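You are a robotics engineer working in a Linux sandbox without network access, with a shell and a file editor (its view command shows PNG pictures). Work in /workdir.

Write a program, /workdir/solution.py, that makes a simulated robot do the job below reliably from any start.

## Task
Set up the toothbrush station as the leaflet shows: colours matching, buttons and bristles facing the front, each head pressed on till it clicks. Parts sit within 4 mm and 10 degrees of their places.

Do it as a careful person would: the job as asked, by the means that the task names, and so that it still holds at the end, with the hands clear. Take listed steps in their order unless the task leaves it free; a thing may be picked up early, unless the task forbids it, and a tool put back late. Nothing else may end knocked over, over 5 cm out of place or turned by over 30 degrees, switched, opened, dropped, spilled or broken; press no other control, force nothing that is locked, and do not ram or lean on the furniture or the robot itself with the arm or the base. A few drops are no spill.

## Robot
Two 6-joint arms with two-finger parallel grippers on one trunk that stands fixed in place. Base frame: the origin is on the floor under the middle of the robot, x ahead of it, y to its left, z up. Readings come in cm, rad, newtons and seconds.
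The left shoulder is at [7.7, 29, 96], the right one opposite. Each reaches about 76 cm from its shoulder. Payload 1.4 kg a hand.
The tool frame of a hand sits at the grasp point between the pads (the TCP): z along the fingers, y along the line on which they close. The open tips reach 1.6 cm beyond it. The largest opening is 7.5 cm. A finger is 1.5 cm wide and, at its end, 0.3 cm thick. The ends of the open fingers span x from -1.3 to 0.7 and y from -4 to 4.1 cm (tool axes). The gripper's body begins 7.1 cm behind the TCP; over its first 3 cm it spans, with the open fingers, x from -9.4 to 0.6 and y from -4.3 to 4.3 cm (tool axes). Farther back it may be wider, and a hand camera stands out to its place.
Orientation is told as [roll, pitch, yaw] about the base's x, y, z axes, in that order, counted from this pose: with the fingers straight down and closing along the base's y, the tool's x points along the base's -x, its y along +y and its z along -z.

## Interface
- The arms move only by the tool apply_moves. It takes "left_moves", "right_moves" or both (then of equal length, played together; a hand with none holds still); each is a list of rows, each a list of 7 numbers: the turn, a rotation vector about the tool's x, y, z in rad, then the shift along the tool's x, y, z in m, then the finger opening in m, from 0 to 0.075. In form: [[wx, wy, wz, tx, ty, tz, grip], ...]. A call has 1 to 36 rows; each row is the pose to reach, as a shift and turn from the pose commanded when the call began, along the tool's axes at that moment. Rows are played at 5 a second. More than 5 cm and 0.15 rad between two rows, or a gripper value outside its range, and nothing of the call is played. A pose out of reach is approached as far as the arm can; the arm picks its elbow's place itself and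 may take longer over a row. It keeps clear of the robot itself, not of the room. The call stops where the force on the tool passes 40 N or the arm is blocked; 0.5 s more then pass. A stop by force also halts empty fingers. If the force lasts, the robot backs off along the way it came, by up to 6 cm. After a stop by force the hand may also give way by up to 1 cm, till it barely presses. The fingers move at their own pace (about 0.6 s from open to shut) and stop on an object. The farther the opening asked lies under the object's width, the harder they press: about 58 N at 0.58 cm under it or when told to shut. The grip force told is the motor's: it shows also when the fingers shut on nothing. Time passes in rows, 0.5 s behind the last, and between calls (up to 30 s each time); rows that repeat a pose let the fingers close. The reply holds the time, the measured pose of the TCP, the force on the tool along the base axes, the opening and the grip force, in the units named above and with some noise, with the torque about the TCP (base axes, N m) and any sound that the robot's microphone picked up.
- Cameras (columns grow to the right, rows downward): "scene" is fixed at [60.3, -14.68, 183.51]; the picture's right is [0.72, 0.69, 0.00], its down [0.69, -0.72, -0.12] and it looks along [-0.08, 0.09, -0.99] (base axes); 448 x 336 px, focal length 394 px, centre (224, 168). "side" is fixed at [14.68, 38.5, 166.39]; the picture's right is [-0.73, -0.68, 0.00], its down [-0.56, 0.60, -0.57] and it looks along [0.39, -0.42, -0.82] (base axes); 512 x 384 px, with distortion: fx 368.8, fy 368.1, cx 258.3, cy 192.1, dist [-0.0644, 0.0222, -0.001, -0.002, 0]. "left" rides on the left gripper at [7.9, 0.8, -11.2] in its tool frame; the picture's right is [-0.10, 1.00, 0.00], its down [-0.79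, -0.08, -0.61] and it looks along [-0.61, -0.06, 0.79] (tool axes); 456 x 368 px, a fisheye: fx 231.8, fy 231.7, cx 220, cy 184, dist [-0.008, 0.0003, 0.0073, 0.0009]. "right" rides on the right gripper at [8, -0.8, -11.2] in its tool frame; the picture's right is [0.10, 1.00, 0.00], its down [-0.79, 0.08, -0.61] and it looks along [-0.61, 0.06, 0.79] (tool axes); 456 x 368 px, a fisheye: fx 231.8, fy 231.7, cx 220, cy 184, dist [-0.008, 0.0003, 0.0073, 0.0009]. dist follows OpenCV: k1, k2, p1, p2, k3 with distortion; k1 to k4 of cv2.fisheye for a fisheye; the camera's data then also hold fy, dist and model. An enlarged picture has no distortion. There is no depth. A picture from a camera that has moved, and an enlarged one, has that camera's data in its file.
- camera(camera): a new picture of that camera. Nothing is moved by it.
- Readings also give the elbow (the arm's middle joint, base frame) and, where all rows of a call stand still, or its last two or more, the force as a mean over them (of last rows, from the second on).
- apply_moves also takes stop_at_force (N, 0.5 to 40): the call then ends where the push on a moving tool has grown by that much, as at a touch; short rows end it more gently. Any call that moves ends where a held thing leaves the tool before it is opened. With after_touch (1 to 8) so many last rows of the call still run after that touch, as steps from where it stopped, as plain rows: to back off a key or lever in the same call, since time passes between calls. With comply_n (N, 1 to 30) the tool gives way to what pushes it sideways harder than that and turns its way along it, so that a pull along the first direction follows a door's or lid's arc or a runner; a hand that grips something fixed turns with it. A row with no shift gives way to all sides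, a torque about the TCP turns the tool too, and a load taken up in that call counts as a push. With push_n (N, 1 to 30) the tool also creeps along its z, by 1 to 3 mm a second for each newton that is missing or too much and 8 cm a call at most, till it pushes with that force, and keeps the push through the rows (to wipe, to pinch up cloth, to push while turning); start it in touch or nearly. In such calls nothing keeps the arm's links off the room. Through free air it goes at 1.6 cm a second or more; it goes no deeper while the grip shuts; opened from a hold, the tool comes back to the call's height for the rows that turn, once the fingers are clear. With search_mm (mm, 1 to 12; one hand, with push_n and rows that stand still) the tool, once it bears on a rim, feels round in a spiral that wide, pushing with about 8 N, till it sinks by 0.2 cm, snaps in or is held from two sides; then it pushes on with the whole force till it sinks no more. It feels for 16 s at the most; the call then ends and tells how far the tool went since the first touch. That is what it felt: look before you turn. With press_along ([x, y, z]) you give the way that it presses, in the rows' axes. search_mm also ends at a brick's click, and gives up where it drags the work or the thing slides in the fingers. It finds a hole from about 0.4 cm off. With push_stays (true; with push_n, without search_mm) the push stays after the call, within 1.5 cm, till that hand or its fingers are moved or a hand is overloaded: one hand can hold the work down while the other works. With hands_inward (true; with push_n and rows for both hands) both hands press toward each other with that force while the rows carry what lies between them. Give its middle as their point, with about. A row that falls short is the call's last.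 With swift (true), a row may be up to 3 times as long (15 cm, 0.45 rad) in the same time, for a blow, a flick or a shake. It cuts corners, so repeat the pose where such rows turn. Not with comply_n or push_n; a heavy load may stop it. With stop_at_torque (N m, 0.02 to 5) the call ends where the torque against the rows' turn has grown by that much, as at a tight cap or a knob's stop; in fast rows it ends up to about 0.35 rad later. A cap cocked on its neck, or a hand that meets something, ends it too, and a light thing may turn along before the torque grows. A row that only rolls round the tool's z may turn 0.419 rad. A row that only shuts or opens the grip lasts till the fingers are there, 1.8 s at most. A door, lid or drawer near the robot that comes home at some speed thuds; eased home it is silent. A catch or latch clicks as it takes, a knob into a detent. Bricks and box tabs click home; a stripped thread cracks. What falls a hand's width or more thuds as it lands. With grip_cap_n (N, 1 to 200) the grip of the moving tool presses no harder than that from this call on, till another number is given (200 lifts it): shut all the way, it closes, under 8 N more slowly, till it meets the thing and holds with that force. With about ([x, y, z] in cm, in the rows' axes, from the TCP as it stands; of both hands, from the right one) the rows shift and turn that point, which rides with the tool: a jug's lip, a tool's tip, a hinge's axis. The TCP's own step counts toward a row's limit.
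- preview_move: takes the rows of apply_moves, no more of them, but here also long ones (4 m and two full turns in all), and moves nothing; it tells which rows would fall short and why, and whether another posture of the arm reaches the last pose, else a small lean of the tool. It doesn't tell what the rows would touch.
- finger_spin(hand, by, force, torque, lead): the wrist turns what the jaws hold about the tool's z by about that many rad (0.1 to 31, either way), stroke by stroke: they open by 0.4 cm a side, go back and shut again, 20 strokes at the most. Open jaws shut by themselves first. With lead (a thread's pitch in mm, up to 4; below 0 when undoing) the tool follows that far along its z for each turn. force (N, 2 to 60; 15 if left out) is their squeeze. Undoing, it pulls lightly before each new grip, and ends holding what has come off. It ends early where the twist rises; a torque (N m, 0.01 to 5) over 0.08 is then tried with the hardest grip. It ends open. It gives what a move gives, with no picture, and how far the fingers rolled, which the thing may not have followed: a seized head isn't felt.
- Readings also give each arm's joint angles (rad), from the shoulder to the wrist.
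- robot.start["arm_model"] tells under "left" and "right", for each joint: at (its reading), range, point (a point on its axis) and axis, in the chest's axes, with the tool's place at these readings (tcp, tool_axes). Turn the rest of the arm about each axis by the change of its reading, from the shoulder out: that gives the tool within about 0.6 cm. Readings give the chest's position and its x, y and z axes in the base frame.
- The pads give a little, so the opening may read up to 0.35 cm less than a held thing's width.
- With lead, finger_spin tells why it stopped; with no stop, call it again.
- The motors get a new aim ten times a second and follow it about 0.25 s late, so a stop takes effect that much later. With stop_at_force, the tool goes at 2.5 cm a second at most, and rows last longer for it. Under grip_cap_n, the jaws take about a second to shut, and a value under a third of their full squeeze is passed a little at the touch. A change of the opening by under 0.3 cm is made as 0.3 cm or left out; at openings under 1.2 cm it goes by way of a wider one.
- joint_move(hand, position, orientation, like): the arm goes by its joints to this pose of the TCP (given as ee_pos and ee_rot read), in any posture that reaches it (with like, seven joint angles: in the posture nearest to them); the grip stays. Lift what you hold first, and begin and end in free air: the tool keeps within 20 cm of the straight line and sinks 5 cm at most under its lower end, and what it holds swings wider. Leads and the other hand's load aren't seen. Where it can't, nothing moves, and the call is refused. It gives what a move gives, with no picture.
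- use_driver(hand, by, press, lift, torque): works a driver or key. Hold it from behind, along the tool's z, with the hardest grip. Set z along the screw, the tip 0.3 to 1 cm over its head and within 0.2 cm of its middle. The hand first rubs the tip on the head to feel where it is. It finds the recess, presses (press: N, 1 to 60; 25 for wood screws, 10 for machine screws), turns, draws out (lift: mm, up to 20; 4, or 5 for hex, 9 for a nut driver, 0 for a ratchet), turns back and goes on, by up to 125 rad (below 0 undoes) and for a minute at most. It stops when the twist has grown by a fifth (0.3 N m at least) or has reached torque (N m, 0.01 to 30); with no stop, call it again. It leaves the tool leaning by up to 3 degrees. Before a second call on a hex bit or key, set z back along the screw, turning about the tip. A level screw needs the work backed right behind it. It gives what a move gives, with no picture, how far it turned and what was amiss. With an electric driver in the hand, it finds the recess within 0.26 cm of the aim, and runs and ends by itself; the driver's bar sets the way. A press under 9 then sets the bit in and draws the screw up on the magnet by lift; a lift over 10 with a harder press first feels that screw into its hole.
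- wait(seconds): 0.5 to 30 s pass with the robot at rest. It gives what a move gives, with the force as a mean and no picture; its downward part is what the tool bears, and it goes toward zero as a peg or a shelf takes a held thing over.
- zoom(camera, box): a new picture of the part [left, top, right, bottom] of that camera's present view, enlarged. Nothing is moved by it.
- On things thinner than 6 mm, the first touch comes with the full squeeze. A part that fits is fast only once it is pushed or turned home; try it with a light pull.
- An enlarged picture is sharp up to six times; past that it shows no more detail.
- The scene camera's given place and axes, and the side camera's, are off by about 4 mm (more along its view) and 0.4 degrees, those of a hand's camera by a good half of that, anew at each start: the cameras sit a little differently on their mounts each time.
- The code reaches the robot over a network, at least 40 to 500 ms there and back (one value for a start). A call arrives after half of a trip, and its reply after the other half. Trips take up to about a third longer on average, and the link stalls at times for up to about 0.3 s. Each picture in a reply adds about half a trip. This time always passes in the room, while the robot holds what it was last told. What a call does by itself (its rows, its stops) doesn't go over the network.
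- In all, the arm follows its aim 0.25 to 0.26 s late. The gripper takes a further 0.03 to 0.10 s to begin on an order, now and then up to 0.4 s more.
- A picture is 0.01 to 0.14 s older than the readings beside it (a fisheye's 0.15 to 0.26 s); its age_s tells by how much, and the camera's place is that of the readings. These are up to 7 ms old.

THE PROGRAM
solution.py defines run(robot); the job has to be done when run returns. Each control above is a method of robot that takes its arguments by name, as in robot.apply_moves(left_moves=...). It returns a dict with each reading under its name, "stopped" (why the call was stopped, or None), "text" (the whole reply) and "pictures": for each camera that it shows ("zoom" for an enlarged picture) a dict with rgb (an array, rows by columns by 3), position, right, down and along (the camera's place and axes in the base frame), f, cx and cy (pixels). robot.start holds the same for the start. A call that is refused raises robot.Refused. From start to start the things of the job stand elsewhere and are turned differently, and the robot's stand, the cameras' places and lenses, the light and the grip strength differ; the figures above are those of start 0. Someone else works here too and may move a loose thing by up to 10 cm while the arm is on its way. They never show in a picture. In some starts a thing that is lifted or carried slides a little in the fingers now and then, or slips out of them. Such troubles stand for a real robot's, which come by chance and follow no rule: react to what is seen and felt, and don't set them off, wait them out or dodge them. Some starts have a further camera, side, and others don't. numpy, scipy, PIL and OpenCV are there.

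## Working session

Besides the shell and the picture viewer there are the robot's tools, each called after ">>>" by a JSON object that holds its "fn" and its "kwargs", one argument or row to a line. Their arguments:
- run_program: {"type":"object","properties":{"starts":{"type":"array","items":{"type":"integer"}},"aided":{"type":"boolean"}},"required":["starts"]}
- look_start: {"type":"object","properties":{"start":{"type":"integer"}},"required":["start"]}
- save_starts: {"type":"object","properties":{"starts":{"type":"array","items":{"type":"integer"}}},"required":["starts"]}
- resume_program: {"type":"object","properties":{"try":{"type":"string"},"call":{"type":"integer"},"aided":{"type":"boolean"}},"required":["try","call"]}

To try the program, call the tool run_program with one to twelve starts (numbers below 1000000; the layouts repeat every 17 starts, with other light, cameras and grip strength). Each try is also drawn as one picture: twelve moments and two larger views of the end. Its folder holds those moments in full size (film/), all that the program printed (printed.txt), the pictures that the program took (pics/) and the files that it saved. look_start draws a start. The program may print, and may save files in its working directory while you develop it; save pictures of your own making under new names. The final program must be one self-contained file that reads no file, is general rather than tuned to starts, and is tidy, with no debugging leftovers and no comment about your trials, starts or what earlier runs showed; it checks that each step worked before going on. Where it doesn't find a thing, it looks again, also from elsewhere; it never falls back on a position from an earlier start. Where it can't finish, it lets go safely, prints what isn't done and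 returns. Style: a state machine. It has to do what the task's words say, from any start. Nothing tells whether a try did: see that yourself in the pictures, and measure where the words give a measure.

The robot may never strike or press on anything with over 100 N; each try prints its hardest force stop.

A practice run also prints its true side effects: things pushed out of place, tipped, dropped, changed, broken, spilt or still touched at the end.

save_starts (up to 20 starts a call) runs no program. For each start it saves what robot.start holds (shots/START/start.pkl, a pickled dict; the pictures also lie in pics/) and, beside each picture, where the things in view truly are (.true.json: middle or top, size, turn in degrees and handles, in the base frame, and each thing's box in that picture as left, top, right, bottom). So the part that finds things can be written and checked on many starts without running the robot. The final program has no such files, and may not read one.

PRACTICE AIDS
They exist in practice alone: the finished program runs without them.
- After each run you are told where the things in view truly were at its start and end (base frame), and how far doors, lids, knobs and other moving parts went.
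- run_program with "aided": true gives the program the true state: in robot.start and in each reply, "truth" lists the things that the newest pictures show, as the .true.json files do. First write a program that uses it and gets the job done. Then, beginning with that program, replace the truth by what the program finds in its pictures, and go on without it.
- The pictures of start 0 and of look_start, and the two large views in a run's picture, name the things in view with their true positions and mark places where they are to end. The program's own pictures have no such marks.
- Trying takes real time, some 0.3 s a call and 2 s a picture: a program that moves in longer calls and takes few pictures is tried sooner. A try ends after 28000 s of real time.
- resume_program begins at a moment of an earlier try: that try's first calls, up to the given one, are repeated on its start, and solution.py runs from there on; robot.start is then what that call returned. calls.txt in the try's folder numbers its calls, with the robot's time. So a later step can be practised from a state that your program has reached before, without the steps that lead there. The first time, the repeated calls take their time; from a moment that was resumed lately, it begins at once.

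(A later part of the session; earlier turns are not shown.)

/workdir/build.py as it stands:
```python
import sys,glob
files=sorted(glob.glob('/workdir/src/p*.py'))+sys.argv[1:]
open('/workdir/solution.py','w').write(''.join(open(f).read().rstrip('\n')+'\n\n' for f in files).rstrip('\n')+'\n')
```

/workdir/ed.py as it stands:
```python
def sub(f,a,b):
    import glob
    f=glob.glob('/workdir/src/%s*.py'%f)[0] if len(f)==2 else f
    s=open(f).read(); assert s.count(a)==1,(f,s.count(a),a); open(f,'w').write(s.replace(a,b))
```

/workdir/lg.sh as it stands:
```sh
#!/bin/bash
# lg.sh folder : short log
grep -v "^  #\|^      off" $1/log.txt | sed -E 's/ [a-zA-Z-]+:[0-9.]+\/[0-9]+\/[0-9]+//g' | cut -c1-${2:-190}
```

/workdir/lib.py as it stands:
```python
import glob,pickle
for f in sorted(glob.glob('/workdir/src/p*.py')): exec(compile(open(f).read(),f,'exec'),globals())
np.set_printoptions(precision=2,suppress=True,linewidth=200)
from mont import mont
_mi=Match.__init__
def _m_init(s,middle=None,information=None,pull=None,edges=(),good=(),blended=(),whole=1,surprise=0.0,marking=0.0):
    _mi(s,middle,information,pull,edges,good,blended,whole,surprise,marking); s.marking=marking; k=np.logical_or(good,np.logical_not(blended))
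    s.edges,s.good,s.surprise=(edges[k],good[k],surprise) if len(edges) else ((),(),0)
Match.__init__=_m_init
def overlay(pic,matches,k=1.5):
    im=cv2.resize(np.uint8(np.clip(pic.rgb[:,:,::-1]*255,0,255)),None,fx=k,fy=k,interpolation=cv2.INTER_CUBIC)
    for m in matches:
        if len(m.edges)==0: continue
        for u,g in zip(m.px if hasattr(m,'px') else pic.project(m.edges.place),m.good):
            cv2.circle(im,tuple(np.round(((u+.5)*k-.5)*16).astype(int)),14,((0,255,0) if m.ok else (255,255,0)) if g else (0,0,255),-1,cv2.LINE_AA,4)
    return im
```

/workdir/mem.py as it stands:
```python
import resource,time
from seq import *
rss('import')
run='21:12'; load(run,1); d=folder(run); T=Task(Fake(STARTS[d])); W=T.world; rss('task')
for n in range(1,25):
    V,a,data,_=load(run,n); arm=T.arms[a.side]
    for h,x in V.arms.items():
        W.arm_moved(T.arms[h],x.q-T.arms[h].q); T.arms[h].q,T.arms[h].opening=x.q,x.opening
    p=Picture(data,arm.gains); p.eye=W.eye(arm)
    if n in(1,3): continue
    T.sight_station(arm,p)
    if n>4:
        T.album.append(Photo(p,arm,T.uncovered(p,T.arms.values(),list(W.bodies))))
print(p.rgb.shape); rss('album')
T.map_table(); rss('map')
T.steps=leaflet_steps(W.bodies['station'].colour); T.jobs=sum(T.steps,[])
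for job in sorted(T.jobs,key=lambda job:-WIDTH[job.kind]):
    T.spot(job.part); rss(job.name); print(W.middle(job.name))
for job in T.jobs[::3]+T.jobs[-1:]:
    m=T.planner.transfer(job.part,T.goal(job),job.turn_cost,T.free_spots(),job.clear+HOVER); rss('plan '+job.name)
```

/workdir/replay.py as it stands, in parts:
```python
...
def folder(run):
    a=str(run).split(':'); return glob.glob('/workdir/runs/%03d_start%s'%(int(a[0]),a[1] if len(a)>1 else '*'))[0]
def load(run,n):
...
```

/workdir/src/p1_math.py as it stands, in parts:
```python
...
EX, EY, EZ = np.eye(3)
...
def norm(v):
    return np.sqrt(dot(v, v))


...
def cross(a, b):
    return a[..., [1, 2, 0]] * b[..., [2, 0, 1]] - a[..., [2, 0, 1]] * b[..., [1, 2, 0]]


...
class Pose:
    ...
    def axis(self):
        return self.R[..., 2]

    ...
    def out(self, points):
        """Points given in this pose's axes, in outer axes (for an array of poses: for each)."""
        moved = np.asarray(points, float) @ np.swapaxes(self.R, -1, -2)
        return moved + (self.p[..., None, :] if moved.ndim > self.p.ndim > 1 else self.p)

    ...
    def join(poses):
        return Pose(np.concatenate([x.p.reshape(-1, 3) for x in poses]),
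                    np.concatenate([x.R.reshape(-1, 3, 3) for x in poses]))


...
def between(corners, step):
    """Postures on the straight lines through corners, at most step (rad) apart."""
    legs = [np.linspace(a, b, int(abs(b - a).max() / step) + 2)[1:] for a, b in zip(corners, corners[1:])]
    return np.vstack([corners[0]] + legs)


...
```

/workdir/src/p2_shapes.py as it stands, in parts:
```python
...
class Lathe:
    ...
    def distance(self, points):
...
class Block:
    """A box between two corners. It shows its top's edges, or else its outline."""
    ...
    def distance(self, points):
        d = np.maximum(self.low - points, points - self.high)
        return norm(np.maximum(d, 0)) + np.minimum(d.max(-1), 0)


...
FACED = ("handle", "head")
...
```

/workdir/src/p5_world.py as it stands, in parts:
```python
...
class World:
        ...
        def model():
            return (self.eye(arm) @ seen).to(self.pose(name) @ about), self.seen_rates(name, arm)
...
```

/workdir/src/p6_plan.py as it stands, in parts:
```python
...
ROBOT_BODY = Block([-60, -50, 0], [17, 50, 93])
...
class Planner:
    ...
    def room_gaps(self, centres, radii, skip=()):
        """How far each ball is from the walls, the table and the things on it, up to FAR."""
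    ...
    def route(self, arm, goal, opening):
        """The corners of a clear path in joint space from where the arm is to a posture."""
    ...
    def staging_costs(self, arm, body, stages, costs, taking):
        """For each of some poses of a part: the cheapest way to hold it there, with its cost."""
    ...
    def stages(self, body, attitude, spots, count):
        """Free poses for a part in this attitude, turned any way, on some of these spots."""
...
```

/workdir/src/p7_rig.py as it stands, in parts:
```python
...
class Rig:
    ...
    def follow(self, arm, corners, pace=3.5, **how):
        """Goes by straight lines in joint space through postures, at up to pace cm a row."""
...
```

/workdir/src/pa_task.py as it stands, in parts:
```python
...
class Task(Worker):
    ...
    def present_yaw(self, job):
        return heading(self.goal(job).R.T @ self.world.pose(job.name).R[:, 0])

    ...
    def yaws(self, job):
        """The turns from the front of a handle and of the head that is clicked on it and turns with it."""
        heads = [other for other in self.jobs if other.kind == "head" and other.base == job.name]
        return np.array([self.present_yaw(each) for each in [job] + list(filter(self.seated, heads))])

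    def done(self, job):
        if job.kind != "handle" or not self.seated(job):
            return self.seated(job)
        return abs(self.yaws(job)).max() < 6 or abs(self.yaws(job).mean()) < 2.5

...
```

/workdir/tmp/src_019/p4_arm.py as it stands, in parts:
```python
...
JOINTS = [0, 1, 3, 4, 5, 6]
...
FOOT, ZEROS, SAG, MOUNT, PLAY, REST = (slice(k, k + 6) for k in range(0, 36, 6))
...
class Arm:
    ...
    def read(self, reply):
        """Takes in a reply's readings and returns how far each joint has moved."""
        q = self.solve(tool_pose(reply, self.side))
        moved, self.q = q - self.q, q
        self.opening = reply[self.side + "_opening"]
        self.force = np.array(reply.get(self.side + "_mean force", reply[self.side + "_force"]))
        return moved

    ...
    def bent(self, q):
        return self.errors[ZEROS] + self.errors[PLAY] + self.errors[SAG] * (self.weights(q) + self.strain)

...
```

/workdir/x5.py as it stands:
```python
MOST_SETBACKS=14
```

```bash
cd /workdir && python3 - <<'EOF'
from replay import *
F=pickle.load(open('runs/021_start1/forces.pkl','rb'))
for f in F:
    if 166<=f[0]<=179 and f[1]=='left': print(f[0],f[2].round(3),(f[3]-f[2]).round(3),f[4],f[6])
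W,arm,_,_=load('21:1',53); print(arm.limits)
for r in glob.glob('runs/02[01]*/forces.pkl'):
    F=pickle.load(open(r,'rb'))
    for f in F:
        if abs(f[3]-f[2]).max()>0.06 and abs(f[4][2])<10: print(r[5:16],f[0],f[1][0],f[2].round(2),(f[3]-f[2]).round(2),f[4],str(f[7])[:30])
EOF
```

```text
167 [0.12 0.44 1.71 0.29 2.06 0.12] [ 0.   -0.01  0.01 -0.04  0.01  0.01] [-2.4, 0.9, -0.7] [-0.01, -0.07, -0.02]
168 [0.05 1.15 0.79 1.53 1.68 0.07] [ 0.   -0.01  0.01 -0.11  0.    0.01] [-5.5, -1.1, 0.1] [0.01, -0.27, 0.01]
171 [0.05 1.14 0.84 1.55 1.7  0.07] [-0.   -0.01  0.04 -0.12 -0.01  0.  ] [2.2, -0.7, -1.1] [-0.02, -0.24, -0.02]
172 [0.04 1.13 1.   1.38 1.7  0.06] [ 0.    0.01  0.    0.01 -0.    0.01] [-1.0, -0.7, -0.2] [0.01, 0.0, 0.02]
173 [0.04 1.15 0.98 1.48 1.7  0.06] [ 0.   -0.01  0.   -0.04 -0.    0.01] [-3.5, 0.2, -0.3] [-0.04, -0.11, 0.0]
174 [0.04 1.15 0.98 1.48 1.7  0.06] [ 0.   -0.   -0.   -0.04 -0.    0.01] [-3.4, 0.0, 0.4] [0.0, -0.11, 0.02]
176 [0.13 1.11 0.85 1.5  1.85 0.19] [ 0.    0.01 -0.   -0.06 -0.01 -0.01] [-0.7, 0.5, -2.1] [-0.04, -0.2, 0.0]
179 [0.12 1.09 0.92 1.44 1.86 0.2 ] [ 0.    0.01 -0.   -0.01 -0.01 -0.01] [2.8, -0.7, -0.4] [-0.04, 0.03, 0.01]
[[-2.58  3.02]
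 [-1.54  2.06]
 [ 0.03  3.05]
 [-1.54  1.54]
 [ 0.03  3.11]
 [-2.06  2.06]]
021_start11 584 l [0.25 0.35 1.69 0.51 1.62 0.04] [ 0.   -0.01 -0.01 -0.06  0.01  0.01] [0.3, -1.2, 8.6] None
021_start11 636 l [0.4  0.2  2.   0.02 1.75 0.14] [-0.   -0.   -0.   -0.07  0.   -0.  ] [0.5, -1.2, 3.9] None
021_start11 637 l [0.4  0.21 2.   0.07 1.76 0.15] [-0.   -0.01 -0.   -0.1  -0.01 -0.  ] [0.3, -0.5, 6.5] None
021_start11 641 l [ 0.4   0.23  2.04 -0.01  1.77  0.14] [-0.   -0.01 -0.01 -0.1  -0.01  0.  ] [-0.6, -0.1, 6.9] None
021_start11 767 l [ 0.05  0.14  2.55 -0.9   1.39  0.  ] [ 0.   0.   0.  -0.1  0.  -0. ] [0.8, 0.5, 2.3] None
021_start11 768 l [ 0.05  0.15  2.55 -0.83  1.41  0.  ] [-0.   -0.01 -0.   -0.14 -0.01 -0.01] [-0.8, -0.5, 7.3] None
021_start11 772 l [ 0.06  0.22  2.57 -0.93  1.41  0.  ] [-0.01 -0.01 -0.01 -0.14 -0.02 -0.01] [-0.2, 0.5, 6.3] None
021_start11 773 l [ 0.06  0.21  2.57 -1.    1.41  0.  ] [-0.   -0.   -0.01 -0.06 -0.02 -0.01] [1.0, 0.6, 1.4] None
021_start11 802 r [ 0.37  1.13  0.53  0.9   0.97 -0.77] [-0.    0.03 -0.08  0.04  0.01  0.  ] [-2.7, -1.7, 0.3] None
020_start8/ 430 r [ 0.51  0.94  0.88  0.51  1.01 -0.37] [ 0.   -0.02  0.01 -0.06 -0.02 -0.  ] [-1.0, -1.1, 4.2] None
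020_start8/ 431 r [ 0.52  0.94  0.89  0.52  1.03 -0.36] [ 0.   -0.02 -0.   -0.07 -0.03 -0.01] [-0.9, -0.4, 5.7] None
020_start8/ 432 r [ 0.51  0.94  0.93  0.54  1.02 -0.36] [ 0.   -0.02 -0.01 -0.11 -0.03 -0.01] [-1.4, -1.2, 8.0] None
020_start8/ 433 r [ 0.51  0.95  0.94  0.58  1.04 -0.36] [ 0.   -0.03 -0.   -0.16 -0.04 -0.01] [-0.8, -0.5, 9.6] None
020_start8/ 435 r [ 0.52  0.94  0.94  0.49  1.02 -0.38] [ 0.   -0.02  0.   -0.1  -0.03  0.01] [-1.3, -0.8, 9.0] None
020_start8/ 476 r [0.71 0.97 0.82 0.74 2.14 0.63] [ 0.   -0.02  0.   -0.09  0.04 -0.01] [1.9, 1.9, 8.8] None
020_start8/ 478 r [0.71 0.98 0.85 0.7  2.14 0.62] [ 0.   -0.   -0.04 -0.06  0.04  0.01] [-2.1, -2.5, 7.8] None
020_start8/ 479 r [0.71 0.96 0.86 0.66 2.16 0.61] [-0.   -0.02  0.02 -0.07  0.03  0.  ] [2.0, 1.0, 7.1] None
020_start8/ 520 r [0.54 0.86 0.93 0.8  1.72 0.26] [ 0.   -0.01 -0.02 -0.08  0.01  0.01] [-1.9, -1.6, 7.5] None
020_start8/ 523 r [0.54 0.86 0.95 0.76 1.73 0.28] [ 0.   -0.01 -0.01 -0.07  0.   -0.01] [-2.1, -0.5, 7.1] None
021_start12 518 l [ 0.41  0.05  2.19 -0.    1.7   0.09] [-0.   -0.   -0.   -0.07  0.01  0.  ] [0.4, -0.9, 4.0] None
021_start12 519 l [0.41 0.07 2.19 0.02 1.7  0.08] [-0.   -0.01 -0.   -0.07  0.01  0.01] [-1.3, 0.2, 4.2] None
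021_start12 523 l [ 0.41  0.09  2.23 -0.04  1.72  0.09] [-0.   -0.01 -0.   -0.11 -0.01 -0.  ] [-0.7, -0.4, 8.6] None
021_start12 590 r [0.84 0.82 0.94 0.81 1.94 0.47] [ 0.01 -0.03  0.03 -0.06  0.02  0.  ] [-0.7, -2.2, 4.1] None
021_start12 591 r [0.83 0.82 0.95 0.82 1.92 0.48] [ 0.01 -0.03  0.03 -0.06  0.02 -0.01] [-0.4, -0.3, 5.1] None
021_start12 592 r [0.83 0.83 0.98 0.82 1.93 0.49] [ 0.01 -0.03  0.02 -0.1   0.03 -0.01] [-0.9, -2.0, 8.7] None
021_start12 650 r [0.49 0.95 0.77 1.32 1.23 1.92] [ 0.   -0.02  0.01 -0.04 -0.07 -0.01] [2.2, -0.1, 9.8] None
021_start12 651 r [0.49 0.95 0.79 1.35 1.29 1.91] [ 0.   -0.03  0.01 -0.07 -0.11 -0.01] [-2.6, 0.3, 8.4] None
021_start12 662 r [0.49 0.94 0.79 1.3  1.24 1.92] [ 0.01 -0.03  0.03 -0.04 -0.06 -0.01] [1.0, 1.1, 6.5] None
020_start1/ 220 r [1.15 1.12 0.48 0.92 2.15 0.61] [ 0.05 -0.08  0.1  -0.05 -0.01 -0.02] [-1.9, -2.4, -0.6] None
020_start1/ 223 r [-0.55 -0.13  1.63  1.34  1.54 -0.05] [ 0.03  0.   -0.01 -0.03 -0.16 -0.11] [7.6, 14.4, 5.5] None
020_start1/ 226 r [ 0.82  0.72  0.59  1.22  1.48 -0.21] [-0.11  0.16 -0.17  0.08  0.    0.04] [-2.2, -2.3, -0.9] None
020_start1/ 235 r [-0.51 -0.18  1.69  1.29  1.56 -0.06] [ 0.01  0.02 -0.03 -0.02 -0.08 -0.07] [6.0, 11.5, 4.8] None
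020_start1/ 239 r [-0.52 -0.21  1.74  1.29  1.63  0.01] [ 0.02  0.02 -0.03 -0.02 -0.11 -0.1 ] [6.5, 12.7, 5.1] None
020_start1/ 262 r [-0.52 -0.21  1.74  1.29  1.63  0.01] [ 0.02  0.01 -0.03 -0.02 -0.12 -0.1 ] [1.5, 3.3, 1.5] None
020_start1/ 264 r [ 0.9   0.78  1.1   0.48  1.59 -0.03] [ 0.12 -0.12  0.07 -0.01 -0.01 -0.03] [0.7, 0.2, 0.7] None
021_start1/ 168 l [0.05 1.15 0.79 1.53 1.68 0.07] [ 0.   -0.01  0.01 -0.11  0.    0.01] [-5.5, -1.1, 0.1] None
021_start1/ 171 l [0.05 1.14 0.84 1.55 1.7  0.07] [-0.   -0.01  0.04 -0.12 -0.    0.  ] [2.2, -0.7, -1.1] None
021_start1/ 176 l [0.13 1.11 0.85 1.5  1.85 0.19] [ 0.    0.01 -0.   -0.06 -0.01 -0.01] [-0.7, 0.5, -2.1] None
021_start1/ 441 l [0.39 0.32 1.69 0.63 1.62 0.02] [-0.   -0.01 -0.01 -0.06 -0.    0.  ] [-1.0, -0.6, 9.8] None
021_start1/ 442 l [0.39 0.32 1.7  0.66 1.63 0.02] [-0.   -0.01 -0.01 -0.08 -0.01  0.01] [-0.6, -0.1, 9.6] None
021_start1/ 492 l [0.28 0.13 2.01 0.34 1.62 0.03] [-0.   -0.01 -0.01 -0.08 -0.01 -0.  ] [-0.6, 0.6, 9.3] None
021_start1/ 550 r [0.84 0.82 0.99 0.82 1.95 0.46] [-0.   -0.02  0.   -0.09  0.01  0.  ] [-0.8, -0.9, 8.3] None
021_start7/ 457 r [0.74 0.74 1.07 0.93 1.83 0.45] [ 0.   -0.01 -0.01 -0.09  0.03 -0.  ] [-0.7, -1.0, 8.8] None
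021_start7/ 460 r [0.74 0.75 1.08 0.88 1.86 0.45] [-0.   -0.01 -0.01 -0.07  0.01 -0.  ] [-1.2, -1.6, 6.6] None
021_start3/ 449 l [0.33 0.2  1.83 0.8  1.72 0.31] [-0.   -0.01 -0.   -0.07  0.   -0.01] [-0.3, -0.5, 9.9] None
021_start3/ 499 l [ 0.11  0.    2.12  0.47  1.4  -0.3 ] [ 0.   -0.01 -0.01 -0.07 -0.01 -0.01] [0.7, 0.5, 9.7] None
020_start6/ 394 l [ 0.25  0.16  1.91  0.72  1.52 -0.02] [ 0.   -0.01 -0.   -0.09 -0.    0.  ] [0.3, -0.5, 9.2] None
020_start6/ 444 l [0.4  0.16 1.94 0.59 1.62 0.17] [ 0.   -0.01 -0.01 -0.08  0.01 -0.  ] [0.6, -1.3, 8.8] None
020_start6/ 448 l [0.4  0.15 1.96 0.55 1.62 0.17] [-0.   -0.   -0.01 -0.08  0.01 -0.  ] [0.4, -0.2, 9.3] None
020_start6/ 506 r [0.86 0.81 0.97 1.01 1.81 0.53] [-0.   -0.02 -0.   -0.07  0.01 -0.  ] [-1.8, -1.6, 8.6] None
```

```bash
cd /workdir && python3 - <<'EOF'
from replay import *
for r in ('21:1','21:3','21:7','21:11','21:12','20:6','20:8'):
    W,arm,_,_=load(r,120)
    F=pickle.load(open(folder(r)+'/forces.pkl','rb'))
    for a in W.arms.values():
        Q=np.array([f[3] for f in F if f[1]==a.side]); print(r,a.side[0],'zeros',a.errors[ZEROS].round(3),'min',Q.min(0),'max',Q.max(0))
W,arm,_,_=load('21:1',53); print(arm.bent(arm.q),arm.q)
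print(open('runs/021_start1/log.txt').read().split('#173 ')[0][-10:])
S=pickle.load(open('runs/021_start1/start.pkl','rb')); print(S['arm_model']['left']); print(S['text'])
EOF
```

```text
21:1 l zeros [-0.01  0.01  0.    0.06 -0.04 -0.  ] min [-0.32 -0.17  0.76 -1.23  0.85 -1.54] max [1.02 1.19 2.62 1.44 2.69 1.69]
21:1 r zeros [ 0.    0.01  0.01 -0.01 -0.04  0.02] min [-0.18 -0.26  0.67 -0.11  0.51 -1.71] max [1.1  1.2  2.51 1.45 2.18 1.82]
21:3 l zeros [-0.    0.02  0.01  0.02 -0.    0.05] min [-0.49 -0.63  0.84 -0.91  0.99 -1.65] max [1.06 1.16 2.79 1.48 2.68 1.54]
21:3 r zeros [0.01 0.01 0.01 0.01 0.02 0.05] min [-0.01 -0.4   0.85 -0.02  0.89 -1.47] max [1.32 0.93 2.52 1.41 2.35 1.85]
21:7 l zeros [-0.01  0.01  0.01  0.04 -0.01 -0.03] min [-0.09 -0.2   0.64 -1.15  0.69 -0.94] max [1.23 1.12 2.47 1.42 2.6  1.69]
21:7 r zeros [ 0.01 -0.01  0.01 -0.04 -0.03 -0.05] min [-0.54 -0.19  0.65 -0.78  0.63 -1.63] max [1.08 1.21 2.77 1.41 2.37 1.92]
21:11 l zeros [-0.01  0.01  0.01  0.06 -0.04 -0.03] min [-0.42 -0.17  0.65 -1.09  0.83 -1.72] max [1.12 1.31 2.73 1.42 2.46 1.88]
21:11 r zeros [-0.   -0.    0.01  0.01  0.    0.05] min [-0.01 -0.17  0.45 -0.04  0.78 -1.27] max [1.56 1.16 2.09 1.44 2.26 1.  ]
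21:12 l zeros [-0.    0.01  0.01  0.04  0.01  0.02] min [-0.2  -0.38  0.68 -1.06  0.59 -1.83] max [1.18 1.22 2.48 1.46 2.61 1.54]
21:12 r zeros [ 0.    0.01  0.    0.01 -0.01  0.02] min [-0.37 -0.18  0.62 -0.55  0.78 -1.72] max [1.11 1.21 2.54 1.45 2.23 1.93]
20:6 l zeros [ 0.    0.01  0.   -0.05  0.02 -0.04] min [-0.51 -0.25  0.72 -0.97  0.72 -1.65] max [1.09 1.18 2.69 1.5  2.76 1.43]
20:6 r zeros [ 0.01 -0.    0.   -0.03  0.   -0.07] min [-0.51 -0.31  0.73 -0.64  0.48 -1.65] max [1.01 1.08 2.64 1.39 2.14 1.87]
20:8 l zeros [-0.    0.01 -0.01  0.05 -0.03  0.05] min [-0.51 -0.21  0.59  0.17  0.72 -1.53] max [1.11 1.16 1.92 1.41 2.42 1.56]
20:8 r zeros [ 0.01 -0.01  0.01 -0.01  0.04 -0.02] min [-0.52 -0.21  0.62 -0.72  0.56 -1.52] max [0.89 1.16 2.42 1.4  2.46 1.84]
[-0.01  0.01  0.    0.06 -0.04 -0.  ] [0.05 1.15 0.8  1.42 1.68 0.08]
 0.0   
  
{'at': [0.10996, 0.26285, 0.0, 1.53135, 1.33989, 1.56416, 0.10158], 'range': [[-2.58309, 3.01942], [-1.53589, 2.05949], [0.0, 0.0], [0.03491, 3.05433], [-1.53589, 1.53589], [0.03491, 3.10669], [-2.05949, 2.05949]], 'point': [[6.0, 30.0, -4.09], [7.99, 29.78, 0.0], [7.99, 29.78, 0.0], [14.81, 29.02, 25.49], [39.87, 26.26, 25.91], [43.85, 25.82, 18.54], [39.95, 26.23, 14.99]], 'axis': [[0.0, 0.0, -1.0], [0.1098, 0.994, 0.0], [0.0, 0.0, 0.0], [0.1098, 0.994, 0.0], [0.1098, 0.994, 0.0], [0.9939, -0.1098, 0.0074], [-0.0066, 0.0073, 1.0]], 'slides': [False, False, False, False, False, False, False], 'tcp': [35.64, 26.17, 1.86], 'tool_axes': [[-0.9999, 0.0085, -0.0067], [0.0086, 0.9999, -0.0073], [0.0066, -0.0073, -1.0]]}
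t: 0.0
left_ee_pos: [35.63, 26.18, 97.84]
left_ee_rot: [-0.007, -0.007, -0.009]
left_force: [-0.6, -0.1, -0.1]
left_torque: [0.01, 0.02, -0.01]
left_opening: 7.5
left_grasp_force: 0.0
left_joint angles: [0.11, 0.264, 0.0, 1.531, 1.34, 1.564, 0.101]
left_elbow: [14.8, 28.99, 121.51]
right_ee_pos: [28.41, -42.0, 97.73]
right_ee_rot: [-0.005, 0.014, -0.009]
right_force: [0.1, 0.0, 0.6]
right_torque: [-0.01, 0.01, -0.01]
right_opening: 7.5
right_grasp_force: 0.0
right_joint angles: [-0.417, 0.091, 0.0, 1.744, 1.318, 1.581, -0.408]
right_elbow: [10.0, -31.79, 122.31]
chest position: [0.01, -0.0, 96.0]
chest axes: [[1.0, 0.0, 0.0], [0.0, 1.0, 0.0], [0.0, 0.0, 1.0]]
```

View /workdir/start0/pics/000_scene.png

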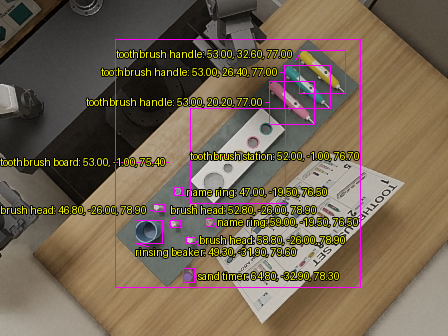

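```bash
cd /workdir && cat > e.py <<'EOF'
from ed import sub
sub('p4','''        ends = np.minimum(q - self.limits[:, 0], self.limits[:, 1] - q).min(-1)
''','''        low, high = self.limits.T - (np.minimum(self.errors[ZEROS], 0), np.maximum(self.errors[ZEROS], 0))
        ends = np.minimum(q - low, high - q).min(-1)
''')
sub('p4','''        self.limits = np.array(model["range"])[JOINTS]
''','''        self.limits = np.array(model["range"])[JOINTS]
        self.limits[3] *= 0.98
''')
sub('p6','''ROBOT_BODY = Block([-60, -50, 0], [17, 50, 93])
''','''ROBOT_BODY = (Block([-60, -50, 0], [17, 50, 93]), Block([-60, -16, 0], [15, 16, 200]))
''')
sub('p6','''        gaps = np.minimum(self.room_gaps(centres, radii, skip), ROBOT_BODY.distance(centres) - radii)
''','''        gaps = self.room_gaps(centres, radii, skip)
        for block in ROBOT_BODY:
            gaps = np.minimum(gaps, block.distance(centres) - radii)
''')
sub('p7','''        """Follows a route. Where the arm meets something unknown, it keeps away from then on."""
        load = self.planner.load(arm)
''','''        """Follows a route. Where the arm meets something unknown, it backs off and keeps away."""
        load, path = self.planner.load(arm), between(np.vstack([arm.q, route]), 0.02)
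''')
sub('p7','''                self.planner.obstructed.append((arm, arm.q))
''','''                self.planner.obstructed.append((arm, arm.q))
                self.follow(arm, path[max(norm(path - arm.q).argmin() - 8, 0)], 1.5)
''')
sub('p6','''    def transfer(self, body''','''    @staticmethod
    def edge_cost(body, stages, spots):
        """What it costs that a part could roll from each of these poses toward the table's edge."""
        roll = 8 * cross(stages.axis, EZ)
        ends = stages.out(body.middle) + np.array([roll, -roll])
        return 0.15 * np.maximum(norm((ends[:, :, None] - spots)[..., :2]).min(2).max(0) - 1, 0)

    def transfer(self, body''')
sub('p6','''            first, way = self.staging_costs(arm, body, stages, take, False)
''','''            first, way = self.staging_costs(arm, body, stages, take, False)
            first += self.edge_cost(body, stages, spots)
''')
sub('p6','''(stages.axis[:, 2] < 0.5)
''','''(stages.axis[:, 2] < 0.5)
            cost += self.edge_cost(body, stages, spots)
''')
sub('p8','''        ways, seen, missed = [], 0, 0
''','''        ways, seen, missed, body.lead = [], 0, 0, 0.0
''')
sub('pa','''        return np.array([self.present_yaw(each) for each in [job] + list(filter(self.seated, heads))])
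''','''        yaws = np.array([self.present_yaw(each) for each in [job] + list(filter(self.seated, heads))])
        return yaws[abs(yaws - yaws[0]) < 20]
''')
sub('pa','''        left = [job.name for job in self.jobs if not self.done(job)] if self.jobs else ["everything"]
        print("Not done: " + ", ".join(left) if left else "The station is set up.")
''','''        left = [job.name for job in self.jobs if not self.done(job)
                or (job.kind in FACED and abs(self.present_yaw(job)) > 10)] if self.jobs else ["everything"]
        print("Not done: " + ", ".join(left) if left else "The station is set up.")
''')
EOF
python3 e.py; grep -n -A12 "^v129\|^v130" runs/021_start11/log.txt | grep -v "^.*      off" | cut -c1-250 | head -40; python3 build.py dev.py x5.py; python3 mem.py | tail -3
```

```text
758:v129 #505 l f802 hand 0.07 0.17 *head-t:0.93/1/176 head-p:0.90/1/68 beaker:1.00/1/25 head-t d[-0.  -0.   0.1] T[2 0 0] yaw 4/4 tilt 1/0
759-  #506 t931 l n3 d1.22 g3.64  [ 44.19 -12.04  82.12] F [-1.4  1.4  0. ] op 3.67 0.1   
760-  #507 t934 l n6 d3.57 g3.64 {'stop_at_force': 18} [ 46.04 -12.91  79.19] F [-2.5  2.4  0.6] op 3.67 0.1   
761-  #508 t935 r n1 d0.00 g0.00 {'seconds': 0.7} [ 32.02 -30.33 105.1 ] F [ 1.8 -0.1  0.7] op 7.5 0.1   
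762:v130 #509 l f584 hand 0.10 0.12 *head-t:0.90/2/157 head-p:0.91/1/45 head-t d[ 0. -0.  0.] T[2 0 0] yaw 4/4 tilt 1/0
763-  #510 t937 l n2 d0.64 g3.64  [ 45.78 -12.44  78.93] F [-0.3  0.5 -0.6] op 3.67 0.0   
764-  #511 t938 l n2 d0.73 g3.64  [ 45.92 -12.66  79.13] F [ 1.1  0.  -0.8] op 3.67 0.0   
765-  #512 t940 l n2 d0.00 g0.00 {'grip_cap_n': 200} [ 45.97 -12.71  79.17] F [0.2 0.1 0.6] op 1.27 54.1   
766-  #513 t942 l n7 d3.06 g0.00  [ 45.98 -12.49  82.34] F [-0.1  1.3 -1. ] op 1.33 0.1   
767-  #514 t943 r n1 d0.00 g0.00 {'seconds': 0.7} [ 32.01 -30.33 105.1 ] F [ 0.2 -0.5 -0.3] op 7.5 0.0   
768-v131 #515 l f663 hand 0.11 0.21 board:1.00/2/15 *head-t:0.64/5/45 head-p:1.00/1/49 head-y:0.89/1/57 beaker:0.85/3/27 head-t d[ -0.1   0.2 -24. ] T[-43  13  37] yaw 3/-15 tilt 8/94
769-!!!! SETBACK the head for the teal handle has slipped
770-== RECOVER #515 head-t cpu188 real1310
771-  #516 t945 l n4 d0.00 g0.00  [ 45.89 -12.49  82.24] F [-0.4  0.1  0.5] op 0.0 41.8 STOP stopped in row 1 (left hand): the held thing left the tool; the commanded p  
772-!!!! SETBACK stopped in row 1 (left hand): the held thing left the tool; the commanded pose is now the measured one
773-== RECOVER #516 head-t cpu188 real1311
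774-  #517 t947 l n4 d0.00 g0.00  [ 45.89 -12.49  82.24] F [ 1.2 -0.4 -0.1] op 0.0 41.8   
plan head for the teal handle peak 246 MB now 184 cpu 42.2
plan timer peak 246 MB now 196 cpu 45.2
plan beaker peak 246 MB now 196 cpu 46.7
```

>>> {"fn": "run_program", "kwargs": {
  "starts": [0,2,5,10,13,14],
  "aided": true
}}

```text
start 0: the program ran to its end; ended at 1295 s after 734 calls; force stops 0; side effects: none; picture: runs/022_start0/film.png
truly, at the start (base frame, cm): toothbrush handle middle [53.0, 26.4, 77.0], turned -90.0 degrees; name ring middle [47.0, -19.5, 76.5], turned -90.0 degrees; toothbrush handle middle [53.0, 20.2, 77.0], turned -90.0 degrees; name ring middle [59.0, -19.5, 76.5], turned -90.0 degrees; toothbrush handle middle [53.0, 32.6, 77.0], turned -90.0 degrees; name ring middle [53.0, -19.5, 76.5], turned -90.0 degrees; sand timer middle [64.8, -32.9, 78.3], turned -176.0 degrees; rinsing beaker middle [49.3, -31.9, 79.6], turned -19.0 degrees; brush head middle [58.8, -26.0, 78.9], turned -80.0 degrees; brush head middle [52.8, -26.0, 78.9], turned -98.0 degrees; brush head middle [46.8, -26.0, 78.9], turned -86.0 degrees; toothbrush station middle [52.0, -1.0, 76.7], turned -90.0 degrees; toothbrush board middle [53.0, -1.0, 75.4], turned -90.0 degrees
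truly, at the end (base frame, cm): toothbrush handle middle [52.6, 9.5, 84.3], turned -91.0 degrees; name ring middle [52.5, 9.5, 90.1], turned -107.0 degrees; toothbrush handle middle [52.7, 4.3, 84.3], turned -90.0 degrees; name ring middle [52.7, 4.3, 90.1], turned -54.0 degrees; toothbrush handle middle [52.7, -0.9, 84.3], turned -91.0 degrees; name ring middle [52.7, -0.9, 90.1], turned -46.0 degrees; sand timer middle [52.6, -5.5, 80.5], turned -131.0 degrees; rinsing beaker middle [52.6, -10.9, 80.6], turned 109.0 degrees; brush head middle [52.5, -0.9, 94.2], turned -93.0 degrees; brush head middle [52.5, 4.3, 94.2], turned -90.0 degrees; brush head middle [52.4, 9.5, 94.2], turned -92.0 degrees; toothbrush station middle [52.0, -1.0, 76.7], turned -90.0 degrees; toothbrush board middle [53.0, -1.0, 75.4], turned -90.0 degrees
Setback: there is no clear path for the left arm
Setback: there is no clear path for the left arm
Setback: there is no clear path for the right arm
Setback: there is no clear path for the left arm
Setback: there is no clear path for the left arm
Setback: there is no clear path for the left arm
The station is set up.

start 2: the program ran to its end; ended at 966 s after 500 calls; force stops 0; side effects: none; picture: runs/022_start2/film.png
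truly, at the start (base frame, cm): toothbrush handle middle [48.0, 36.4, 77.0], turned -90.0 degrees; name ring middle [42.0, -9.5, 76.5], turned -90.0 degrees; toothbrush handle middle [48.0, 30.2, 77.0], turned -90.0 degrees; name ring middle [54.0, -9.5, 76.5], turned -90.0 degrees; toothbrush handle middle [48.0, 42.6, 77.0], turned -90.0 degrees; name ring middle [48.0, -9.5, 76.5], turned -90.0 degrees; sand timer middle [62.6, -9.9, 75.1], turned 91.0 degrees; rinsing beaker middle [46.9, -24.1, 79.6], turned 69.0 degrees; brush head middle [53.8, -16.0, 78.9], turned -80.0 degrees; brush head middle [47.8, -16.0, 78.9], turned -98.0 degrees; brush head middle [41.8, -16.0, 78.9], turned -86.0 degrees; bathroom door middle [0.0, 76.9, 99.9], turned to 0.0 degrees (shut 0.0, open 100.0)
truly, at the end (base frame, cm): toothbrush handle middle [47.6, 19.5, 84.3], turned -91.0 degrees; name ring middle [47.6, 19.4, 90.1], turned -133.0 degrees; toothbrush handle middle [47.6, 14.3, 84.3], turned -87.0 degrees; name ring middle [47.6, 14.3, 90.1], turned -126.0 degrees; toothbrush handle middle [47.7, 9.0, 84.3], turned -90.0 degrees; name ring middle [47.7, 9.0, 90.1], turned -130.0 degrees; sand timer middle [62.6, -9.9, 75.1], turned 91.0 degrees; rinsing beaker middle [46.9, -24.1, 79.6], turned 69.0 degrees; brush head middle [53.8, -16.0, 78.9], turned -80.0 degrees; brush head middle [47.8, -16.0, 78.9], turned -98.0 degrees; brush head middle [41.8, -16.0, 78.9], turned -86.0 degrees; toothbrush station middle [47.0, 9.0, 76.7], turned -90.0 degrees; toothbrush board middle [48.0, 9.0, 75.4], turned -90.0 degrees
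truly, parts that move: bathroom door turns from 0 (shut) to 100 (open) degrees: 0 at the start, 0 to 0 on the way, 0 at the end
Setback: there is no clear path for the left arm
Setback: there is no clear path for the left arm
Setback: there is no clear path for the left arm
Setback: there is no clear path for the left arm
Setback: there is no clear path for the left arm
Setback: there is no clear path for the left arm
Setback: there is no clear path for the left arm
Setback: there is no clear path for the left arm
Setback: there is no clear path for the left arm
Setback: there is no clear path for the left arm
Setback: there is no clear path for the left arm
Setback: there is no clear path for the left arm
Not done: head for the teal handle, head for the pink handle, head for the yellow handle, timer, beaker

start 5: the program ran to its end; ended at 869 s after 464 calls; force stops 0; side effects: none; picture: runs/022_start5/film.png
truly, at the start (base frame, cm): toothbrush handle middle [43.0, 36.4, 77.0], turned -90.0 degrees; name ring middle [37.0, -9.5, 76.5], turned -90.0 degrees; toothbrush handle middle [43.0, 30.2, 77.0], turned -90.0 degrees; name ring middle [49.0, -9.5, 76.5], turned -90.0 degrees; toothbrush handle middle [43.0, 42.6, 77.0], turned -90.0 degrees; name ring middle [43.0, -9.5, 76.5], turned -90.0 degrees; sand timer middle [29.3, -24.0, 78.3], turned 11.0 degrees; rinsing beaker middle [36.8, -23.9, 79.6], turned 150.0 degrees; brush head middle [48.8, -16.0, 78.9], turned -80.0 degrees; brush head middle [42.8, -16.0, 78.9], turned -98.0 degrees; brush head middle [36.8, -16.0, 78.9], turned -86.0 degrees; toothbrush station middle [42.0, 9.0, 76.7], turned -90.0 degrees; toothbrush board middle [43.0, 9.0, 75.4], turned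 -90.0 degrees; toothbrush leaflet middle [69.9, 21.3, 87.3], turned -80.0 degrees
truly, at the end (base frame, cm): toothbrush handle middle [42.7, 19.5, 84.3], turned -90.0 degrees; name ring middle [42.7, 19.5, 90.1], turned -27.0 degrees; toothbrush handle middle [42.6, 14.3, 84.3], turned -90.0 degrees; name ring middle [42.6, 14.3, 90.1], turned -79.0 degrees; toothbrush handle middle [42.6, 9.1, 84.3], turned -88.0 degrees; name ring middle [42.6, 9.1, 90.1], turned -140.0 degrees; sand timer middle [29.3, -24.0, 78.3], turned 11.0 degrees; rinsing beaker middle [36.8, -23.9, 79.6], turned 150.0 degrees; brush head middle [48.8, -16.0, 78.9], turned -80.0 degrees; brush head middle [42.8, -16.0, 78.9], turned -98.0 degrees; brush head middle [36.8, -16.0, 78.9], turned -86.0 degrees; toothbrush station middle [42.0, 9.0, 76.7], turned -90.0 degrees; toothbrush board middle [43.0, 9.0, 75.4], turned -90.0 degrees
Setback: there is no clear path for the left arm
Setback: there is no clear path for the left arm
Setback: there is no clear path for the left arm
Setback: there is no clear path for the left arm
Setback: there is no clear path for the left arm
Setback: there is no clear path for the left arm
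Setback: there is no clear path for the left arm
Setback: there is no clear path for the left arm
Setback: there is no clear path for the left arm
Setback: there is no clear path for the left arm
Setback: there is no clear path for the left arm
Setback: there is no clear path for the left arm
Not done: head for the teal handle, head for the pink handle, head for the yellow handle, timer, beaker

start 10: the program ran to its end; ended at 1655 s after 892 calls; force stops 0; side effects: none; picture: runs/022_start10/film.png
truly, at the start (base frame, cm): toothbrush handle middle [48.0, 31.4, 77.0], turned -90.0 degrees; name ring middle [42.0, -14.5, 76.5], turned -90.0 degrees; toothbrush handle middle [48.0, 25.2, 77.0], turned -90.0 degrees; name ring middle [54.0, -14.5, 76.5], turned -90.0 degrees; toothbrush handle middle [48.0, 37.6, 77.0], turned -90.0 degrees; name ring middle [48.0, -14.5, 76.5], turned -90.0 degrees; sand timer middle [51.1, -26.0, 79.5], turned 61.0 degrees; rinsing beaker middle [33.7, -16.7, 78.4], turned 9.0 degrees; brush head middle [53.8, -21.0, 78.9], turned -80.0 degrees; brush head middle [47.8, -21.0, 78.9], turned -98.0 degrees; brush head middle [41.8, -21.0, 78.9], turned -86.0 degrees; toothbrush station middle [47.0, 4.0, 76.7], turned -90.0 degrees; toothbrush board middle [48.0, 4.0, 75.4], turned -90.0 degrees
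truly, at the end (base frame, cm): toothbrush handle middle [47.7, 14.5, 84.3], turned -88.0 degrees; name ring middle [47.6, 14.5, 90.1], turned -84.0 degrees; toothbrush handle middle [47.6, 9.3, 84.3], turned -89.0 degrees; name ring middle [47.6, 9.2, 90.1], turned -4.0 degrees; toothbrush handle middle [47.6, 4.1, 84.3], turned -90.0 degrees; name ring middle [47.6, 4.1, 90.1], turned -5.0 degrees; sand timer middle [47.7, -0.4, 80.5], turned -148.0 degrees; rinsing beaker middle [47.6, -5.9, 80.6], turned 140.0 degrees; brush head middle [47.4, 4.1, 94.2], turned -88.0 degrees; brush head middle [47.4, 9.3, 94.2], turned -91.0 degrees; brush head middle [47.5, 14.5, 94.2], turned -89.0 degrees; toothbrush station middle [47.0, 4.0, 76.7], turned -90.0 degrees; toothbrush board middle [48.0, 4.0, 75.4], turned -90.0 degrees
Setback: there is no clear path for the left arm
Setback: there is no clear path for the left arm
Setback: there is no clear path for the left arm
Setback: there is no clear path for the left arm
Setback: there is no clear path for the left arm
Setback: there is no clear path for the left arm
Setback: there is no clear path for the left arm
Setback: there is no clear path for the left arm
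Setback: there is no clear path for the right arm
The station is set up.

start 13: the program ran to its end; ended at 951 s after 502 calls; force stops 0; side effects: none; picture: runs/022_start13/film.png
truly, at the start (base frame, cm): toothbrush handle middle [43.0, 36.4, 77.0], turned -90.0 degrees; name ring middle [37.0, -9.5, 76.5], turned -90.0 degrees; toothbrush handle middle [43.0, 30.2, 77.0], turned -90.0 degrees; name ring middle [49.0, -9.5, 76.5], turned -90.0 degrees; toothbrush handle middle [43.0, 42.6, 77.0], turned -90.0 degrees; name ring middle [43.0, -9.5, 76.5], turned -90.0 degrees; sand timer middle [45.1, -25.7, 79.5], turned -46.0 degrees; rinsing beaker middle [34.0, -22.2, 79.6], turned -36.0 degrees; brush head middle [48.8, -16.0, 78.9], turned -80.0 degrees; brush head middle [42.8, -16.0, 78.9], turned -98.0 degrees; brush head middle [36.8, -16.0, 78.9], turned -86.0 degrees; toothbrush station middle [42.0, 9.0, 76.7], turned -90.0 degrees; toothbrush board middle [43.0, 9.0, 75.4], turned -90.0 degrees; toothbrush leaflet middle [67.1, 20.6, 87.3], turned -95.0 degrees
truly, at the end (base frame, cm): toothbrush handle middle [42.7, 19.5, 84.3], turned -91.0 degrees; name ring middle [42.7, 19.5, 90.1], turned 22.0 degrees; toothbrush handle middle [42.7, 14.2, 84.3], turned -90.0 degrees; name ring middle [42.7, 14.3, 90.1], turned -124.0 degrees; toothbrush handle middle [42.6, 9.1, 84.3], turned -92.0 degrees; name ring middle [42.7, 9.0, 90.1], turned -131.0 degrees; sand timer middle [45.1, -25.7, 79.5], turned -46.0 degrees; rinsing beaker middle [34.0, -22.2, 79.6], turned -36.0 degrees; brush head middle [48.8, -16.0, 78.9], turned -80.0 degrees; brush head middle [42.8, -16.0, 78.9], turned -98.0 degrees; brush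 head middle [36.8, -16.0, 78.9], turned -86.0 degrees; toothbrush station middle [42.0, 9.0, 76.7], turned -90.0 degrees; toothbrush board middle [43.0, 9.0, 75.4], turned -90.0 degrees; toothbrush leaflet middle [67.1, 20.6, 87.3], turned -95.0 degrees
Setback: the pink handle is not where it was
Setback: there is no clear path for the left arm
Setback: there is no clear path for the left arm
Setback: there is no clear path for the left arm
Setback: there is no clear path for the left arm
Setback: there is no clear path for the left arm
Setback: there is no clear path for the left arm
Setback: there is no clear path for the left arm
Setback: there is no clear path for the left arm
Setback: there is no clear path for the left arm
Setback: there is no clear path for the left arm
Not done: head for the teal handle, head for the pink handle, head for the yellow handle, timer, beaker

start 14: the program ran to its end; ended at 1280 s after 825 calls; force stops 0; side effects: none; picture: runs/022_start14/film.png
truly, at the start (base frame, cm): toothbrush handle middle [48.0, 31.4, 77.0], turned -90.0 degrees; name ring middle [42.0, -14.5, 76.5], turned -90.0 degrees; toothbrush handle middle [48.0, 25.2, 77.0], turned -90.0 degrees; name ring middle [54.0, -14.5, 76.5], turned -90.0 degrees; toothbrush handle middle [48.0, 37.6, 77.0], turned -90.0 degrees; name ring middle [48.0, -14.5, 76.5], turned -90.0 degrees; sand timer middle [55.5, -30.6, 79.5], turned 45.0 degrees; rinsing beaker middle [46.8, -31.1, 79.6], turned -179.0 degrees; brush head middle [53.8, -21.0, 78.9], turned -80.0 degrees; brush head middle [47.8, -21.0, 78.9], turned -98.0 degrees; brush head middle [41.8, -21.0, 78.9], turned -86.0 degrees; toothbrush station middle [47.0, 4.0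, 76.7], turned -90.0 degrees; toothbrush board middle [48.0, 4.0, 75.4], turned -90.0 degrees
truly, at the end (base frame, cm): toothbrush handle middle [47.7, 14.6, 84.3], turned -90.0 degrees; name ring middle [47.6, 14.6, 90.1], turned -77.0 degrees; toothbrush handle middle [47.5, 9.2, 84.3], turned -90.0 degrees; name ring middle [47.5, 9.3, 90.1], turned -29.0 degrees; toothbrush handle middle [47.6, 4.0, 84.3], turned -90.0 degrees; name ring middle [47.5, 4.0, 90.1], turned -45.0 degrees; sand timer middle [47.5, -0.5, 80.5], turned -153.0 degrees; rinsing beaker middle [47.5, -6.0, 80.6], turned -1.0 degrees; brush head middle [47.4, 4.0, 94.2], turned -91.0 degrees; brush head middle [47.3, 9.2, 94.2], turned -91.0 degrees; brush head middle [47.4, 14.6, 94.2], turned -91.0 degrees; toothbrush station middle [47.0, 4.0, 76.7], turned -90.0 degrees; toothbrush board middle [48.0, 4.0, 75.4], turned -90.0 degrees
Setback: there is no clear path for the left arm
The station is set up.
```

```bash
cd /workdir && for s in 2 0 14; do echo == $s; ./lg.sh runs/022_start$s 170 | grep -B4 "SETBACK" | head -24; done
```

```text
== 2
   misfit [0.04 0.04 0.04] [ 0.37 -0.26  0.4 ] doubt 0.64  True
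== PLAN #134  cpu75 real284
   plan tH left h7.7 p55 y-60 None
== FETCH #134 tH cpu77 real286
!!!! SETBACK there is no clear path for the left arm
--
   misfit [0.14 0.02 0.14] [1.37 0.37 0.24] doubt 0.43  True
== PLAN #307  cpu123 real505
   plan ring-t left h1.6 p25 y60 None
== FETCH #307 ring-t cpu125 real507
!!!! SETBACK there is no clear path for the left arm
--
    pH True (array([0.07, 0.04, 0.06]), array([1.49]))
== PLAN #476  cpu157 real681
   plan head-t left h2.5 p30 y-20 None
== FETCH #476 head-t cpu159 real684
!!!! SETBACK there is no clear path for the left arm
== RECOVER #476 head-t cpu162 real689
== PLAN #479  cpu162 real692
   plan head-t left h2.5 p30 y-20 None
== FETCH #479 head-t cpu163 real694
!!!! SETBACK there is no clear path for the left arm
== RECOVER #479 head-t cpu166 real700
== PLAN #482  cpu166 real703
== 0
   misfit [0.06 0.04 0.08] [ 0.59 -0.09  0.43] doubt 0.71  True
== PLAN #134  cpu75 real276
   plan pH left h5.7 p135 y0 (array([ 37.87, -19.74,  75.26]), array([-0.01, -1.  ,  0.  ]))
== FETCH #134 pH cpu78 real280
!!!! SETBACK there is no clear path for the left arm
== RECOVER #135 pH cpu81 real288
== PLAN #138  cpu82 real291
   plan pH right h4.6 p135 y20 (array([ 32.69, -36.79,  75.32]), array([ 0.83, -0.56,  0.  ]))
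== FETCH #138 pH cpu85 real296
!!!! SETBACK there is no clear path for the left arm
--
   misfit [0.09 0.03 0.14] [0.16 0.87 0.34] doubt 0.43  True
== PLAN #215  cpu117 real418
   plan tH left h5.4 p90 y0 (array([34.7 , 41.38, 75.23]), array([ 0.3 , -0.95,  0.  ]))
== FETCH #215 tH cpu118 real419
!!!! SETBACK there is no clear path for the right arm
--
   misfit [0.01 0.03 0.17] [0.04 0.13 0.29] doubt 0.48  True
== PLAN #300  cpu141 real519
   plan ring-t left h1.5 p45 y40 None
== FETCH #300 ring-t cpu142 real520
!!!! SETBACK there is no clear path for the left arm
== RECOVER #301 ring-t cpu146 real529
== PLAN #304  cpu146 real531
== 14
   misfit [0.02 0.03 0.26] [ 0.16 -0.15  0.28] doubt 0.48  True
== PLAN #394  cpu126 real526
   plan ring-t left h1.6 p30 y-80 None
== FETCH #394 ring-t cpu128 real527
!!!! SETBACK there is no clear path for the left arm
```

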